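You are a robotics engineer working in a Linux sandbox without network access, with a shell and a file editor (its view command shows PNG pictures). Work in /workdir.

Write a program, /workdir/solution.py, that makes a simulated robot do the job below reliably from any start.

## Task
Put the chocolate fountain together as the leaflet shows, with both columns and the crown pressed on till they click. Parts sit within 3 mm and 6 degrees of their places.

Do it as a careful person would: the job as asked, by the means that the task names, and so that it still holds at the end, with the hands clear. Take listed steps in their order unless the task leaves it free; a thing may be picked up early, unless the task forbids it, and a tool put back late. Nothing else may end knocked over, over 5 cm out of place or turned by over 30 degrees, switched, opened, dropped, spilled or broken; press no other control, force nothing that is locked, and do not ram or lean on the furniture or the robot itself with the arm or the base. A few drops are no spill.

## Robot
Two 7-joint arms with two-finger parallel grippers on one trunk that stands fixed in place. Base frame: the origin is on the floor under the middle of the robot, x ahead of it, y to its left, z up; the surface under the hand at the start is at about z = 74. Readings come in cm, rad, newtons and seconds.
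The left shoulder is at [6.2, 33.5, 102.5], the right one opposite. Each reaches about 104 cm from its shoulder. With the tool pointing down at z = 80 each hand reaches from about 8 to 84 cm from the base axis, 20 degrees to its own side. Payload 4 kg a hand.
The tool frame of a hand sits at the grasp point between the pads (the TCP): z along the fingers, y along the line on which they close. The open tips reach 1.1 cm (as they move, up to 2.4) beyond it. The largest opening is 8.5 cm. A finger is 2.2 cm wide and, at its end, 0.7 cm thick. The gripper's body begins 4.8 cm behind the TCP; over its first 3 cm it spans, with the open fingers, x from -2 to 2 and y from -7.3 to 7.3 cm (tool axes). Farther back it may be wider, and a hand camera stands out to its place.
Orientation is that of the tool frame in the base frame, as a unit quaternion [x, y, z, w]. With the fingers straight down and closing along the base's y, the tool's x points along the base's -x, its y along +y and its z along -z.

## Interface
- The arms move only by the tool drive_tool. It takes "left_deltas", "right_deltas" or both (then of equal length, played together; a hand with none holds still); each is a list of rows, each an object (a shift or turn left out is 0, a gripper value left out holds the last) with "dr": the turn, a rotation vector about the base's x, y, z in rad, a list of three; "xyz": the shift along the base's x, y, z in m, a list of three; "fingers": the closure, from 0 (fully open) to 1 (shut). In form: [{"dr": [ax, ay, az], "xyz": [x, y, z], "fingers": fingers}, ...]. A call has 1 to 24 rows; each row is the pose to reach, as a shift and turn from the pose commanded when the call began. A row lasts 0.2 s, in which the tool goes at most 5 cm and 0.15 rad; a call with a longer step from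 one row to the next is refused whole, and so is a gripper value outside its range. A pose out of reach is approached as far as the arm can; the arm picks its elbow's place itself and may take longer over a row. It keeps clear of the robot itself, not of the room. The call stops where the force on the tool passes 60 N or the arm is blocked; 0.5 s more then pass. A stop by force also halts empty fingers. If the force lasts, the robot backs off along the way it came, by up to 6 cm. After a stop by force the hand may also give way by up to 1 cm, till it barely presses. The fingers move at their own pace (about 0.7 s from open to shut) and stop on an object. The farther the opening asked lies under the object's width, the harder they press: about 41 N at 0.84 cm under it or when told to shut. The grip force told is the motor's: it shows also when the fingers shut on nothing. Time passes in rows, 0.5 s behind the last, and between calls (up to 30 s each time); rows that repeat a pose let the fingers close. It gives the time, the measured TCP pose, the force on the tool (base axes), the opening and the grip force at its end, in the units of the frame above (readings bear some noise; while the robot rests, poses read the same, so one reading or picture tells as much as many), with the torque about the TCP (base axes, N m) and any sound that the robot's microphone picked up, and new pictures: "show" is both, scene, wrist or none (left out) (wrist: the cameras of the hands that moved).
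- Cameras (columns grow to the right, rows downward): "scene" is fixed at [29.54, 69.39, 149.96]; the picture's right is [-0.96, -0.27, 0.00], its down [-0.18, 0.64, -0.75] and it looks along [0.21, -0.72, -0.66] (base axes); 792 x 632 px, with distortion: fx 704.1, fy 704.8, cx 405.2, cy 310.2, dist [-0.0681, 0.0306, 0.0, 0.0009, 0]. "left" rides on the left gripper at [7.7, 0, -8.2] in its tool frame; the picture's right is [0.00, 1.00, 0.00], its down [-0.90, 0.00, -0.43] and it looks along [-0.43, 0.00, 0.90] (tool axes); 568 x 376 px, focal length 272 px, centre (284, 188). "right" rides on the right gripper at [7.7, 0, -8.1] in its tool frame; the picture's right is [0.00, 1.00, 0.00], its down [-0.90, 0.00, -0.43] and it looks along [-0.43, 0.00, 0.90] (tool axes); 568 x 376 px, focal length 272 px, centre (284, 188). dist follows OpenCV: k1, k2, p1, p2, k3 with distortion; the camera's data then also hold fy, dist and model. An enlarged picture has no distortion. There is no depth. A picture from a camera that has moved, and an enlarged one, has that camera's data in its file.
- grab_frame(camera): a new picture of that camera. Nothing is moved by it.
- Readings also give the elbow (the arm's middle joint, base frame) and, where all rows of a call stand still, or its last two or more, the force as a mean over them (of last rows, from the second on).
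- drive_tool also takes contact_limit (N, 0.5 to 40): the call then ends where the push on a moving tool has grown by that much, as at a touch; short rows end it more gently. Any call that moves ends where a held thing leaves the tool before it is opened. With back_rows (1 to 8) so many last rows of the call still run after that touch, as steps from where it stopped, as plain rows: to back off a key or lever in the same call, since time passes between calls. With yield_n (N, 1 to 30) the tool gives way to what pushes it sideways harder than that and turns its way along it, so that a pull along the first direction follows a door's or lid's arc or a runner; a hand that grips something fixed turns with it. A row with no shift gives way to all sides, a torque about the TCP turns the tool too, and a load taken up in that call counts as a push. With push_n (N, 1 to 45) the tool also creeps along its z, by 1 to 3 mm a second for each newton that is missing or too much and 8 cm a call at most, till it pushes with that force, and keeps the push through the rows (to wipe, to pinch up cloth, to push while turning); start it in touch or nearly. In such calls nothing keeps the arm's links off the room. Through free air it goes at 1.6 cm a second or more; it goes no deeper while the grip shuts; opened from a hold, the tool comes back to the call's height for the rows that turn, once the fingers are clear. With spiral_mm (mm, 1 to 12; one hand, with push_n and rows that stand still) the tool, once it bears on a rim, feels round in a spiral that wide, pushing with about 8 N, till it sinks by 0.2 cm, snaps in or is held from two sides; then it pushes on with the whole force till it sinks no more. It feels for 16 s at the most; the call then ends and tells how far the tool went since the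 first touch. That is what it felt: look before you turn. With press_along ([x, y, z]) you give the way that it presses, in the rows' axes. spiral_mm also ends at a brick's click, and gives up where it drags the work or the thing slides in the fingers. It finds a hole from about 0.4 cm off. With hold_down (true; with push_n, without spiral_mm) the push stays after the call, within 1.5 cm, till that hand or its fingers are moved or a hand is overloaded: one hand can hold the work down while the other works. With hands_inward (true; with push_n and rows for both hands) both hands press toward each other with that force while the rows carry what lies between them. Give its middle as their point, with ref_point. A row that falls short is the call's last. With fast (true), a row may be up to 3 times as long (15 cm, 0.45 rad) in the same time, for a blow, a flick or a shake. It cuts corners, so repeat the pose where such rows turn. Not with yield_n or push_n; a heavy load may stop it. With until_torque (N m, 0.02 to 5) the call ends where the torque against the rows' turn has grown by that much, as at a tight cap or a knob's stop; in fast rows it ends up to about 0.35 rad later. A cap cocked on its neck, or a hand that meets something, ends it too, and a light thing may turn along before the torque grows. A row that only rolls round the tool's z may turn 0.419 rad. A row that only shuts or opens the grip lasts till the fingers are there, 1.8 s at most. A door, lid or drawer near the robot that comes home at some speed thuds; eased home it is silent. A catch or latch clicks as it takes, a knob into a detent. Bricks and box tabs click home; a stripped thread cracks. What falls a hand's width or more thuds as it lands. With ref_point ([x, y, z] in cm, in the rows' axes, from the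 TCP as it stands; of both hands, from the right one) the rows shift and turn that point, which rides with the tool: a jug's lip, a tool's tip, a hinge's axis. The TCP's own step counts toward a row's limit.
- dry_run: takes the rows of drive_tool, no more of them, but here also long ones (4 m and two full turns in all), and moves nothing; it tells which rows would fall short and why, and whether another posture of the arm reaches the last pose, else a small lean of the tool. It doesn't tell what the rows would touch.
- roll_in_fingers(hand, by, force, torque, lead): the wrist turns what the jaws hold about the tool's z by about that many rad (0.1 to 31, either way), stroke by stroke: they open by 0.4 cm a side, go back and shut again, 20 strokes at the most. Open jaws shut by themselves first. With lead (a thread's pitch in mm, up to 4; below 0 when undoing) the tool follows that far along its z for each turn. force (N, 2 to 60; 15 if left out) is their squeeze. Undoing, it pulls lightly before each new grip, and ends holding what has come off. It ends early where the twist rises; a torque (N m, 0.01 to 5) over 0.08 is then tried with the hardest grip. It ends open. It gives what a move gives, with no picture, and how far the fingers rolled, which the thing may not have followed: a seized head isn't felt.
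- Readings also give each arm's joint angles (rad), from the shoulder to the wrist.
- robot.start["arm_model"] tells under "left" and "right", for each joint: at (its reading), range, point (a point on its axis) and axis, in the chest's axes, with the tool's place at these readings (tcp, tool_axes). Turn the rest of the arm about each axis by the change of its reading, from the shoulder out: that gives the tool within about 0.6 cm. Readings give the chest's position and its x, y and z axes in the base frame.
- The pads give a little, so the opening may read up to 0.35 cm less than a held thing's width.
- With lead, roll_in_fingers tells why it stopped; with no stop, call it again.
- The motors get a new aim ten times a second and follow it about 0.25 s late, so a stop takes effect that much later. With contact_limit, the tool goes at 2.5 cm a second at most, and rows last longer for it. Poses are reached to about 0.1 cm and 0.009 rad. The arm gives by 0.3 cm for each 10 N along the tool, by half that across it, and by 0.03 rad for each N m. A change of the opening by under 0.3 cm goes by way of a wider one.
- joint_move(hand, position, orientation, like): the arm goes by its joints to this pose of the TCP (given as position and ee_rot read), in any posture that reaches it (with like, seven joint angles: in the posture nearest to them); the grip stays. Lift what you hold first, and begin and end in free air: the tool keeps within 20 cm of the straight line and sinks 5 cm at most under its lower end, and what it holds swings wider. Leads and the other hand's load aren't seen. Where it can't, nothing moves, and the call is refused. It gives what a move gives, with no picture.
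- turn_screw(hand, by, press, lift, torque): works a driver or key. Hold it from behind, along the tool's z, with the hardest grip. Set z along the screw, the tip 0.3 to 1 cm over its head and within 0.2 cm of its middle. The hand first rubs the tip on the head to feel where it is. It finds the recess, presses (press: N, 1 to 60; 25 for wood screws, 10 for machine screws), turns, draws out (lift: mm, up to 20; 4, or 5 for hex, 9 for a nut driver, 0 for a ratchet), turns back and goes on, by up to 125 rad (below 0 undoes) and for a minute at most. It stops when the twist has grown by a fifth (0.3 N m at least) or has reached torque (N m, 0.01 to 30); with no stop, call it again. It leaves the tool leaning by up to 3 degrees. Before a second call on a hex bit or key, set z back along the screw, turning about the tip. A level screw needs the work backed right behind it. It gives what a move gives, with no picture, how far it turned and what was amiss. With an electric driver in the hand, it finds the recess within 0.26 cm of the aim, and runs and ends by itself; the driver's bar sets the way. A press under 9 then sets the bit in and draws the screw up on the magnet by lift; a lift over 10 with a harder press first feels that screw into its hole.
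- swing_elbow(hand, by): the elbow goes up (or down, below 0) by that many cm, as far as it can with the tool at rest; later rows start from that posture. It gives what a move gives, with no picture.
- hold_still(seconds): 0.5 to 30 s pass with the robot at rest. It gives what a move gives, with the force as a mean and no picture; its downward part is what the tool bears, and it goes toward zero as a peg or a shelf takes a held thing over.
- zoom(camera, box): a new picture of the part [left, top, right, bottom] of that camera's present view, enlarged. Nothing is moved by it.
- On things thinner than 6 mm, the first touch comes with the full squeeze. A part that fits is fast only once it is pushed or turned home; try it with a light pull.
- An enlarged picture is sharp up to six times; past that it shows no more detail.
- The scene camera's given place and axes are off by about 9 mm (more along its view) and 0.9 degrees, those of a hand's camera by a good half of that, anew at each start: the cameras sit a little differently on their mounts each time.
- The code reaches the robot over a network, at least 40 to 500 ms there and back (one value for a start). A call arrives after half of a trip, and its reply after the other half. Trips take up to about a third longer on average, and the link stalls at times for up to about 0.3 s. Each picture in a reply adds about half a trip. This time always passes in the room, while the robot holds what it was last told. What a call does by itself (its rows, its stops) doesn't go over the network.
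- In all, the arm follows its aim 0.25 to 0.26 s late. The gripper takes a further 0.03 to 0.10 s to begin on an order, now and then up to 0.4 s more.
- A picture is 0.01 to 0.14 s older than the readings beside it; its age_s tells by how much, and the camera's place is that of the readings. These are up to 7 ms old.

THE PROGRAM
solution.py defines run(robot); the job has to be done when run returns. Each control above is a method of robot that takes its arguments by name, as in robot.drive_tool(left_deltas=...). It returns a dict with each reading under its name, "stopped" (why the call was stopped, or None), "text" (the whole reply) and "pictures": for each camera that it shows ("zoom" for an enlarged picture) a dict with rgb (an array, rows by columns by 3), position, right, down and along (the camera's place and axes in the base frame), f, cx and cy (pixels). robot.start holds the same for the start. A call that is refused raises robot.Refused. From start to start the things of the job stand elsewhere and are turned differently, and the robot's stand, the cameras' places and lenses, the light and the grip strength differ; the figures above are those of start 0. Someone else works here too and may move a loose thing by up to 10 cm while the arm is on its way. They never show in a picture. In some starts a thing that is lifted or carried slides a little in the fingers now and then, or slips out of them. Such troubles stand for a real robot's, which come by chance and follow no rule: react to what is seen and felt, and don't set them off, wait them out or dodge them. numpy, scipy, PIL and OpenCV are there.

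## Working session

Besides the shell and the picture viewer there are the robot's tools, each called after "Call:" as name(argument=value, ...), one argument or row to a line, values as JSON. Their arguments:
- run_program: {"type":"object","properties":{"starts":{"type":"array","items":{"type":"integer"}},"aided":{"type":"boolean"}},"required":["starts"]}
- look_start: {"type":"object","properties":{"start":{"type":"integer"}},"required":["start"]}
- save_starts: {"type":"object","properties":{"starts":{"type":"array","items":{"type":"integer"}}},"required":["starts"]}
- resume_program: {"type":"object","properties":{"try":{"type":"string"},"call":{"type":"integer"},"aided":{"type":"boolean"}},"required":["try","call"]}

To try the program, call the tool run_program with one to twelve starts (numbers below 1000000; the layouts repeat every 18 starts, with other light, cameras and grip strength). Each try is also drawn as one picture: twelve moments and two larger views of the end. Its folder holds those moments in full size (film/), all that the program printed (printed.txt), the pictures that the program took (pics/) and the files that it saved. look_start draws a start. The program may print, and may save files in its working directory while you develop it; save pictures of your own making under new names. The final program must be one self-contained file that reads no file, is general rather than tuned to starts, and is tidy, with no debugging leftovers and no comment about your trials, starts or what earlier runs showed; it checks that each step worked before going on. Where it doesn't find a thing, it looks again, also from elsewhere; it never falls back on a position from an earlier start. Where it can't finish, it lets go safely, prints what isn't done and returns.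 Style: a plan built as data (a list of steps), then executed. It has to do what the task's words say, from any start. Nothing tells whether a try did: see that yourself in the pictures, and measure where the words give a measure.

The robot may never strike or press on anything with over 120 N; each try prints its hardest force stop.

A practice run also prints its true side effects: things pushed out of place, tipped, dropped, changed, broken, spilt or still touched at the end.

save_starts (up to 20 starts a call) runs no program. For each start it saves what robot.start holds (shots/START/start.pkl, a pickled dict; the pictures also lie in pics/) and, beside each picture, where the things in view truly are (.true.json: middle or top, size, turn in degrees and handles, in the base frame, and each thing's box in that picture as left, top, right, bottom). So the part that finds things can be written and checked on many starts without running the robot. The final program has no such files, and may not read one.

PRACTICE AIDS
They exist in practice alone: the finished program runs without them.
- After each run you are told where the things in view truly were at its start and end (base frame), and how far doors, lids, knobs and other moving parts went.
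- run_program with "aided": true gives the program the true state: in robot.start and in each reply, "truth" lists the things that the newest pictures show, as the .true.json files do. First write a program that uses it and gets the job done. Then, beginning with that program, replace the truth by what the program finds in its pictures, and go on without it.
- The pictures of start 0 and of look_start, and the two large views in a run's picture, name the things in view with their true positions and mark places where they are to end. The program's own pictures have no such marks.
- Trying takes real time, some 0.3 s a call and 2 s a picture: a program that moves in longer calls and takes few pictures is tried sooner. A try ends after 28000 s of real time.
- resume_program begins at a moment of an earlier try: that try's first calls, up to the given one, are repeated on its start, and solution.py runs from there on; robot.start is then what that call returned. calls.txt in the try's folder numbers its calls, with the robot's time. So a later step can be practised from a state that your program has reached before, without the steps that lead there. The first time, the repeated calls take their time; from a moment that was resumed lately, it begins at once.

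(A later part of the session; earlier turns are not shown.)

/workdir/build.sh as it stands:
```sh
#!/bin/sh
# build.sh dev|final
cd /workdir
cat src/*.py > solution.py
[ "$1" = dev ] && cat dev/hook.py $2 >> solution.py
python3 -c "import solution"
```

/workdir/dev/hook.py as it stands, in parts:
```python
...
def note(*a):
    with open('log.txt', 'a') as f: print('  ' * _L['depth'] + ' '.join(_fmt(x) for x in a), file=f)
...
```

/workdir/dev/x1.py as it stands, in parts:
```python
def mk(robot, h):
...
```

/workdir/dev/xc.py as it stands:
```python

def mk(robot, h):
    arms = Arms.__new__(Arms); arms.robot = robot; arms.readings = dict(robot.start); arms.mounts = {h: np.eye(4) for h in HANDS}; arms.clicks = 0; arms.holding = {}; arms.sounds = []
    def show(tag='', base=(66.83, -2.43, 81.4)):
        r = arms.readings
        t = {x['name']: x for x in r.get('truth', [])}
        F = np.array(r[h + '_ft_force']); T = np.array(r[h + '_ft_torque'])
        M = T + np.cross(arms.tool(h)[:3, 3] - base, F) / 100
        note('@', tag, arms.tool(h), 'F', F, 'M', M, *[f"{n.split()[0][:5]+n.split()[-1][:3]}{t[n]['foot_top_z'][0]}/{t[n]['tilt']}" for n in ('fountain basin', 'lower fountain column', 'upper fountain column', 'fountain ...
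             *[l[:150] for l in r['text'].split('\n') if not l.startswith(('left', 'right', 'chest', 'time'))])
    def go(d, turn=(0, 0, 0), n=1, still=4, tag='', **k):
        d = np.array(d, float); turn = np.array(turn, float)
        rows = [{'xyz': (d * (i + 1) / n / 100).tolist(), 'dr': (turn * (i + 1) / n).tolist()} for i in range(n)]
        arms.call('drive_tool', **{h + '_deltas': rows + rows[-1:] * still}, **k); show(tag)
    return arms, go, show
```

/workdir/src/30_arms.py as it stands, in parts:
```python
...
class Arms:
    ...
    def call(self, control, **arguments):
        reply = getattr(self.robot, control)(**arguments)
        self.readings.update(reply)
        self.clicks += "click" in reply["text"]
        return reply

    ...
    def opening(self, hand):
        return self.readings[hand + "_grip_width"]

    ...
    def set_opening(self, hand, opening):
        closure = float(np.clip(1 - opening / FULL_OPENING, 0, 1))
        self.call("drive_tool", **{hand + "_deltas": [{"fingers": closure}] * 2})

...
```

```bash
cd /workdir && grep -E "^@|heard|stopped" $(ls -d runs/*/ | tail -1)log.txt | sed -e 's/fountcro[^ ]*//; s/M \[[^]]*\]//; s/ q \[[^]]*\]//' | cut -c1-170
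```

```text
@ up [66.15 -2.16 96.84]y-23.4t144.8 F [1.3 0.3 1.7]  fountbas81.0/0 lowercol81.4/0 uppercol89.3/0 
@ hub [65.97 -2.   89.27]y-23.6t128.4 F [1.  0.1 0. ]  fountbas81.0/0 lowercol81.4/0 uppercol89.3/0 
#7 drive l [ 0.   0.  -0.2]  -> [66.   -2.04 89.28]y-23.7t128.4 F [-0.1  1.1  3. ] w 4.270 | heard: snap
@ press [66.   -2.04 89.28]y-23.7t128.4 F [-0.1  1.1  3. ]  fountbas81.0/0 lowercol81.4/0 uppercol89.3/0  heard: snap
@ press [66.   -2.04 89.28]y-23.6t128.3 F [-1.3  1.2  5.4]  fountbas81.0/0 lowercol81.4/0 uppercol89.3/0 
@ press [66.   -2.04 89.27]y-23.5t128.1 F [-1.2  2.2  7.2]  fountbas81.0/0 lowercol81.4/0 uppercol89.3/0 
@ press [66.01 -2.05 89.27]y-23.6t127.9 F [-3.1  2.2  8.9]  fountbas81.0/0 lowercol81.4/0 uppercol89.3/0 
@ press [66.02 -2.05 89.27]y-23.6t127.8 F [-4.3  2.8 11.9]  fountbas81.0/0 lowercol81.4/0 uppercol89.3/0 
@ press [66.01 -2.07 89.27]y-23.4t127.7 F [-5.1  2.7 11.8]  fountbas81.0/0 lowercol81.4/0 uppercol89.3/0 
@ press [66.01 -2.07 89.26]y-23.6t127.4 F [-7.   4.3 16.7]  fountbas81.0/0 lowercol81.4/0 uppercol89.3/0 
@ up [66.03 -2.08 89.28]y-23.6t128.3 F [-0.7 -0.8 -0.6]  fountbas81.0/0 lowercol81.4/0 uppercol89.3/0 
@ top [66.16 -2.17 96.86]y-22.9t144.8 F [ 0.8 -0.2 -0.4]  fountbas81.0/0 lowercol81.4/0 uppercol89.3/0 
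@ pull [66.16 -2.16 97.45]y-22.8t144.9 F [-0.6 -0.1 -2.9]  fountbas81.6/0 lowercol82.0/0 uppercol89.9/0 
@ down [66.13 -2.16 96.93]y-22.8t144.9 F [-0.3 -0.1 -3.6]  fountbas81.0/0 lowercol81.5/0 uppercol89.4/0 
@ open [66.13 -2.15 97.03]y-22.8t144.9 F [ 0.6 -0.3  0. ]  fountbas81.0/0 lowercol81.4/0 uppercol89.3/0 
@ hub [65.92 -2.01 89.36]y-23.6t128.5 F [ 0.3 -0.5 -0.5]  fountbas81.0/0 lowercol81.4/0 uppercol89.3/0 
@ press [65.92 -2.01 89.36]y-23.6t128.5 F [-0.4 -0.5  2.2]  fountbas81.0/0 lowercol81.4/0 uppercol89.3/0 
@ press [65.94 -2.03 89.35]y-23.5t128.2 F [-1.2  1.3  4.9]  fountbas81.0/0 lowercol81.4/0 uppercol89.3/0 
@ press [65.94 -2.03 89.35]y-23.6t128.0 F [-3.   1.1  8.1]  fountbas81.0/0 lowercol81.4/0 uppercol89.3/0 
@ press [65.94 -2.03 89.34]y-23.6t127.9 F [-3.9  1.2 10.8]  fountbas81.0/0 lowercol81.4/0 uppercol89.3/0 
@ press [65.94 -2.04 89.34]y-23.7t127.8 F [-5.2  3.5 12.7]  fountbas81.0/0 lowercol81.4/0 uppercol89.3/0 
@ press [65.94 -2.04 89.33]y-23.7t127.5 F [-6.2  3.1 15. ]  fountbas81.0/0 lowercol81.4/0 uppercol89.3/0 
@ press [65.98 -2.07 89.23]y-23.7t127.4 F [-5.5  2.7 16.5]  fountbas81.0/0 lowercol81.4/0 uppercol89.3/0 
@ up [66.01 -2.04 89.25]y-23.6t128.3 F [ 0.3 -1.7  2. ]  fountbas81.0/0 lowercol81.4/0 uppercol89.3/0 
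#40 drive l []  -> [66.09 -2.15 96.82]y-23.4t144.7 F [ 0.3  0.  -0.2] w 3.380 | heard: pop
@ top [66.09 -2.15 96.82]y-23.4t144.7 F [ 0.3  0.  -0.2]  fountbas81.0/0 lowercol81.4/0 uppercol89.3/0  heard: pop
@ pull [66.21 -2.19 97.66]y-23.4t144.9 F [-0.4 -0.6 -1.3]  fountbas81.0/0 lowercol82.2/0 uppercol90.1/0 
@ down [66.19 -2.23 97.08]y-23.6t144.8 F [-0.3  1.3 -1.2]  fountbas81.0/0 lowercol81.7/0 uppercol89.6/0 
@ open [66.18 -2.22 97.08]y-23.4t144.9 F [-0.2 -0.3  1.2]  fountbas81.0/0 lowercol81.5/0 uppercol89.4/0 
```

```bash
cd /workdir && cat dev/xc.py > dev/x1.py; cat >> dev/x1.py <<'EOF'
def run(robot):
    h='left'
    arms, go, show = mk(robot, h)
    go([0,0,-1.55], n=8, tag='down')
    for w in (3.55, 3.5, 3.45, 3.4, 3.35, 3.3, 3.2, 3.1, 3.35, 3.35):
        arms.set_opening(h, w); arms.call('hold_still', seconds=0.5)
        note('@', w, arms.opening(h), arms.readings[h+'_gripper_force'], np.array(arms.readings[h+'_ft_force']))
    for i in range(10):
        go([0,0,-0.12], tag='press')
    note('@', w, arms.opening(h), arms.readings[h+'_gripper_force'])
    arms.set_opening(h, 6); show('open')
EOF
./build.sh dev dev/x1.py
```

```text
(no output)
```

Call:
resume_program(
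  try="007_start1",
  call=181,
  aided=true,
)

```text
start 1: the program ran to its end; ended at 397 s after 32 calls; force stops 0; side effects: none; picture: runs/020_start1/film.png
truly, at the start (base frame, cm): fountain base middle [66.9, -2.2, 79.1], turned 163.0 degrees; fountain basin middle [66.8, 20.0, 76.0], turned -98.0 degrees; fountain auger middle [49.1, 8.8, 82.7], turned -76.0 degrees; large fountain tier middle [68.7, -25.3, 75.6], turned -110.0 degrees; middle fountain tier middle [50.2, -29.6, 76.0], turned 154.0 degrees; small fountain tier middle [48.5, -16.1, 75.2], turned 60.0 degrees; lower fountain column middle [47.1, 20.9, 78.7], turned 3.0 degrees; upper fountain column middle [57.7, 33.8, 77.9], turned 1.0 degrees; fountain crown middle [69.4, -40.9, 75.3], turned 97.0 degrees; peg stand middle [49.1, 8.8, 75.4], turned -76.0 degrees
truly, at the end (base frame, cm): fountain base middle [66.9, -2.2, 79.1], turned 163.0 degrees; fountain basin middle [66.9, -2.5, 83.0], turned -128.0 degrees; fountain auger middle [66.8, -2.5, 90.2], turned -101.0 degrees; large fountain tier middle [66.9, -2.4, 86.8], turned -83.0 degrees; middle fountain tier middle [50.2, -29.6, 76.0], turned 154.0 degrees; small fountain tier middle [48.5, -16.1, 75.2], turned 60.0 degrees; lower fountain column middle [66.9, -2.5, 86.2], turned -15.0 degrees; upper fountain column middle [66.9, -2.4, 93.4], turned 22.0 degrees; fountain crown middle [69.4, -40.9, 75.3], turned 97.0 degrees; fountain leaflet middle [88.3, -0.6, 87.3], turned -90.0 degrees; peg stand middle [49.1, 8.8, 75.4], turned -76.0 degrees
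```

```bash
cd /workdir && grep -E "^@" $(ls -d runs/*/ | tail -1)log.txt | sed -e 's/fountcro[^ ]*//; s/M \[[^]]*\]//; s/ q \[[^]]*\]//' | cut -c1-170
```

```text
@ down [66.08 -2.12 97.15]y-23.3t145.3 F [ 0.9 -0.7  0.1]  fountbas81.0/0 lowercol81.4/0 uppercol89.6/0 
@ 3.550 3.600 0.000 [-0.7 -0.3 -0.3]
@ 3.500 3.600 0.100 [ 0.9  0.7 -0.2]
@ 3.450 3.430 0.100 [0.2 0.3 0.4]
@ 3.400 3.430 0.100 [-0.8  0.8 -0.1]
@ 3.350 3.430 0.000 [-1.3 -0.7 -0.2]
@ 3.300 3.370 0.900 [0.3 0.  0.2]
@ 3.200 3.370 5.300 [ 0.8  0.1 -0.3]
@ 3.100 3.370 8.700 [ 0.5 -0.3  0.4]
@ 3.350 3.370 0.100 [-0.4 -0.4  0.2]
@ 3.350 3.370 0.200 [0.1 0.1 0.3]
@ press [66.05 -2.09 97.05]y-23.4t145.4 F [-0.4 -0.1  0.2]  fountbas81.0/0 lowercol81.4/0 uppercol89.4/0 
@ press [66.06 -2.11 96.94]y-23.4t145.4 F [0.1 0.5 0.4]  fountbas81.0/0 lowercol81.4/0 uppercol89.4/0 
@ press [66.03 -2.11 96.84]y-23.4t145.4 F [ 0.3  0.  -0.4]  fountbas81.0/0 lowercol81.4/0 uppercol89.4/0 
@ press [66.15 -2.07 96.73]y-23.4t145.4 F [0.  0.1 0.8]  fountbas81.0/0 lowercol81.4/0 uppercol89.4/0 
@ press [66.13 -2.06 96.63]y-23.4t145.4 F [ 0.3  1.  -0.1]  fountbas81.0/0 lowercol81.4/0 uppercol89.4/0 
@ press [66.14 -2.09 96.45]y-23.4t145.4 F [-0.2 -0.2 -0.3]  fountbas81.0/0 lowercol81.4/0 uppercol89.4/0 
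@ press [66.15 -2.08 96.27]y-23.4t145.4 F [-0.5  0.1 -0.6]  fountbas81.0/0 lowercol81.4/0 uppercol89.4/0 
@ press [66.15 -2.08 96.28]y-23.4t145.4 F [-0.7  0.  -0.4]  fountbas81.0/0 lowercol81.4/0 uppercol89.4/0 
@ press [66.14 -2.09 96.1 ]y-23.4t145.4 F [ 1.1 -0.1  0.2]  fountbas81.0/0 lowercol81.4/0 uppercol89.4/0 
@ press [66.15 -2.11 95.99]y-23.4t145.4 F [-0.4  0.4 -0.4]  fountbas81.0/0 lowercol81.4/0 uppercol89.4/0 
@ 3.350 3.370 0.100
@ open [66.15 -2.11 95.99]y-23.4t145.4 F [0.3 0.  0.3]  fountbas81.0/0 lowercol81.4/0 uppercol89.4/0 
```

```bash
cd /workdir && sed -i 's/for w in (3.55.*/for w in (3.1,):/' dev/x1.py && ./build.sh dev dev/x1.py
```

```text
(no output)
```

Call:
resume_program(
  try="007_start1",
  call=181,
  aided=true,
)

```text
start 1: the program ran to its end; ended at 375 s after 14 calls; force stops 0; side effects: none; picture: runs/021_start1/film.png
truly, at the start (base frame, cm): fountain base middle [66.9, -2.2, 79.1], turned 163.0 degrees; fountain basin middle [66.8, 20.0, 76.0], turned -98.0 degrees; fountain auger middle [49.1, 8.8, 82.7], turned -76.0 degrees; large fountain tier middle [68.7, -25.3, 75.6], turned -110.0 degrees; middle fountain tier middle [50.2, -29.6, 76.0], turned 154.0 degrees; small fountain tier middle [48.5, -16.1, 75.2], turned 60.0 degrees; lower fountain column middle [47.1, 20.9, 78.7], turned 3.0 degrees; upper fountain column middle [57.7, 33.8, 77.9], turned 1.0 degrees; fountain crown middle [69.4, -40.9, 75.3], turned 97.0 degrees; peg stand middle [49.1, 8.8, 75.4], turned -76.0 degrees
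truly, at the end (base frame, cm): fountain base middle [66.9, -2.2, 79.1], turned 163.0 degrees; fountain basin middle [66.9, -2.4, 83.0], turned -128.0 degrees; fountain auger middle [66.8, -2.5, 90.2], turned -101.0 degrees; large fountain tier middle [66.9, -2.4, 86.8], turned -83.0 degrees; middle fountain tier middle [50.2, -29.6, 76.0], turned 154.0 degrees; small fountain tier middle [48.5, -16.1, 75.2], turned 60.0 degrees; lower fountain column middle [66.8, -2.4, 86.2], turned -16.0 degrees; upper fountain column middle [66.8, -2.4, 93.3], turned 22.0 degrees; fountain crown middle [69.4, -40.9, 75.3], turned 97.0 degrees; fountain leaflet middle [88.3, -0.6, 87.3], turned -90.0 degrees; peg stand middle [49.1, 8.8, 75.4], turned -76.0 degrees
```

```bash
cd /workdir && grep -E "^@" $(ls -d runs/*/ | tail -1)log.txt | sed -e 's/fountcro[^ ]*//; s/M \[[^]]*\]//; s/ q \[[^]]*\]//' | cut -c1-170; echo; grep -A22 "> pick middle" runs/014_start4/log.txt | sed -e 's/ q \[[^]]*\]//' | cut -c1-190;  grep -E "< measure_(auger|spindle)" runs/014_start*/log.txt
```

```text
@ down [66.08 -2.12 97.15]y-23.3t145.3 F [ 0.9 -0.7  0.1]  fountbas81.0/0 lowercol81.4/0 uppercol89.6/0 
@ 3.100 3.330 7.700 [-0.1 -0.4 -0.4]
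@ press [66.05 -2.07 97.06]y-23.4t145.3 F [ 0.1 -0.2 -0.7]  fountbas81.0/0 lowercol81.4/0 uppercol89.5/0 
@ press [66.06 -2.1  96.97]y-23.4t145.3 F [ 0.2  0.1 -0.1]  fountbas81.0/0 lowercol81.4/0 uppercol89.4/0 
@ press [66.1  -2.1  96.94]y-23.3t145.3 F [-0.7 -0.9  2.8]  fountbas81.0/0 lowercol81.4/0 uppercol89.4/0 
@ press [66.1  -2.12 96.83]y-23.3t145.2 F [ 0.3 -0.2  3.4]  fountbas81.0/0 lowercol81.4/0 uppercol89.3/0  heard: snap
@ press [66.11 -2.12 96.83]y-23.3t145.0 F [0.1 0.9 4.7]  fountbas81.0/0 lowercol81.4/0 uppercol89.3/0 
@ press [66.11 -2.12 96.83]y-23.3t145.0 F [ 0.1 -0.6  5.2]  fountbas81.0/0 lowercol81.4/0 uppercol89.3/0 
@ press [66.1  -2.13 96.78]y-23.3t144.9 F [-0.6  0.5  7.1]  fountbas81.0/0 lowercol81.4/0 uppercol89.3/0 
@ press [66.12 -2.12 96.67]y-23.3t145.0 F [-1.7 -1.   6.2]  fountbas81.0/0 lowercol81.4/0 uppercol89.3/0 
@ press [66.13 -2.14 96.59]y-23.3t145.0 F [-1.2 -0.2  6.5]  fountbas81.0/0 lowercol81.4/0 uppercol89.3/0  heard: pop
@ press [66.16 -2.14 96.42]y-23.3t145.0 F [ 0.4 -0.1  6.6]  fountbas81.0/0 lowercol81.4/0 uppercol89.3/0 
@ 3.100 3.330 7.300
@ open [66.13 -2.12 96.41]y-23.3t145.0 F [ 0.2  0.4 -1.1]  fountbas81.0/0 lowercol81.4/0 uppercol89.3/0 

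> pick middle tier
  > choose_grip middle tier
  < choose_grip (left,[ 50.5  -36.57  78.37]y-39.1t137.0)
  > park right
    > travel right [ 50.   -47.   111.99]y-17.2t145.6
      #184 drive r [0.   0.   1.25]  -> [ 62.35  -1.54 103.48]y21.8t145.6 F [ 0.5 -0.6  1.2] w 6.180
      #185 drive r [-12.35 -45.46   8.51]  -> [ 49.75 -46.84 112.15]y-17.2t145.6 F [-0.2  0.3  0.7] w 6.180
  > travel left [ 50.5  -36.57  85.37]y-39.1t137.0
    #186 drive l [  0.37 -80.26  -8.28]  -> [ 50.46 -33.28 103.75]y-36.9t137.6 F [0.1 0.3 0.2] w 6.870
    #187 drive l [ 0.02 -3.34 -0.35]  -> [ 50.28 -36.48 103.38]y-39.2t137.1 F [ 1.3 -0.8  0.7] w 6.870
    #188 drive l [  0.22  -0.09 -18.01] {contact_limit:8} -> [ 50.54 -36.68  85.36]y-39.1t137.2 F [-0.4  0.5  0.5] w 6.870
  > relocate v51 middle tier
  < relocate True
  #190 drive l []  -> [ 50.55 -36.68  85.41]y-39.2t137.1 F [0.4 0.1 0.4] w 6.870
  > travel left [ 47.65 -39.88  78.67]y-39.1t137.0
    #191 drive l [ 0.    0.   18.08]  -> [ 50.61 -36.73 103.52]y-39.1t137.2 F [-0.7  0.8 -0.1] w 6.870
    #192 drive l [-2.96 -3.15 -0.03]  -> [ 48.45 -39.33 103.54]y-36.9t137.0 F [ 5.5  7.  -0.1] w 6.870
    #193 drive l [ -0.77  -0.52 -23.88] {contact_limit:8} -> [ 48.4  -39.54 102.57]y-36.1t136.1 F [ 0.9  0.4 -0.1] w 6.870 | stopped in row 3 (left hand): the force on the tool changed by as
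  ! travel Trouble('the hand met something on its way')
! pick Trouble('the hand met something on its way')
runs/014_start2/log.txt:  < measure_spindle <[61.52  5.08 74.  ]y80.6t0.0 269/441=0.60>
runs/014_start2/log.txt:  < measure_spindle <[61.57  5.06 74.  ]y81.7t0.0 263/403=0.64>
runs/014_start2/log.txt:  < measure_auger <[48.4  19.37 75.4 ]y-105.9t0.1 958/1128=0.84>
runs/014_start3/log.txt:  < measure_spindle <[61.69  4.62 74.04]y19.5t0.0 263/435=0.59>
runs/014_start3/log.txt:  < measure_spindle <[61.69  4.61 74.04]y17.1t0.0 235/395=0.58>
runs/014_start3/log.txt:  < measure_auger <[50.9  21.63 75.42]y-94.1t0.1 1023/1196=0.85>
runs/014_start4/log.txt:  < measure_spindle <[62.96 -1.15 74.  ]y79.0t0.0 268/435=0.60>
runs/014_start4/log.txt:  < measure_spindle <[62.95 -1.15 74.  ]y78.5t0.0 223/430=0.51>
runs/014_start4/log.txt:  < measure_auger <[41.75 12.74 75.38]y-98.3t0.1 980/1154=0.84>
```

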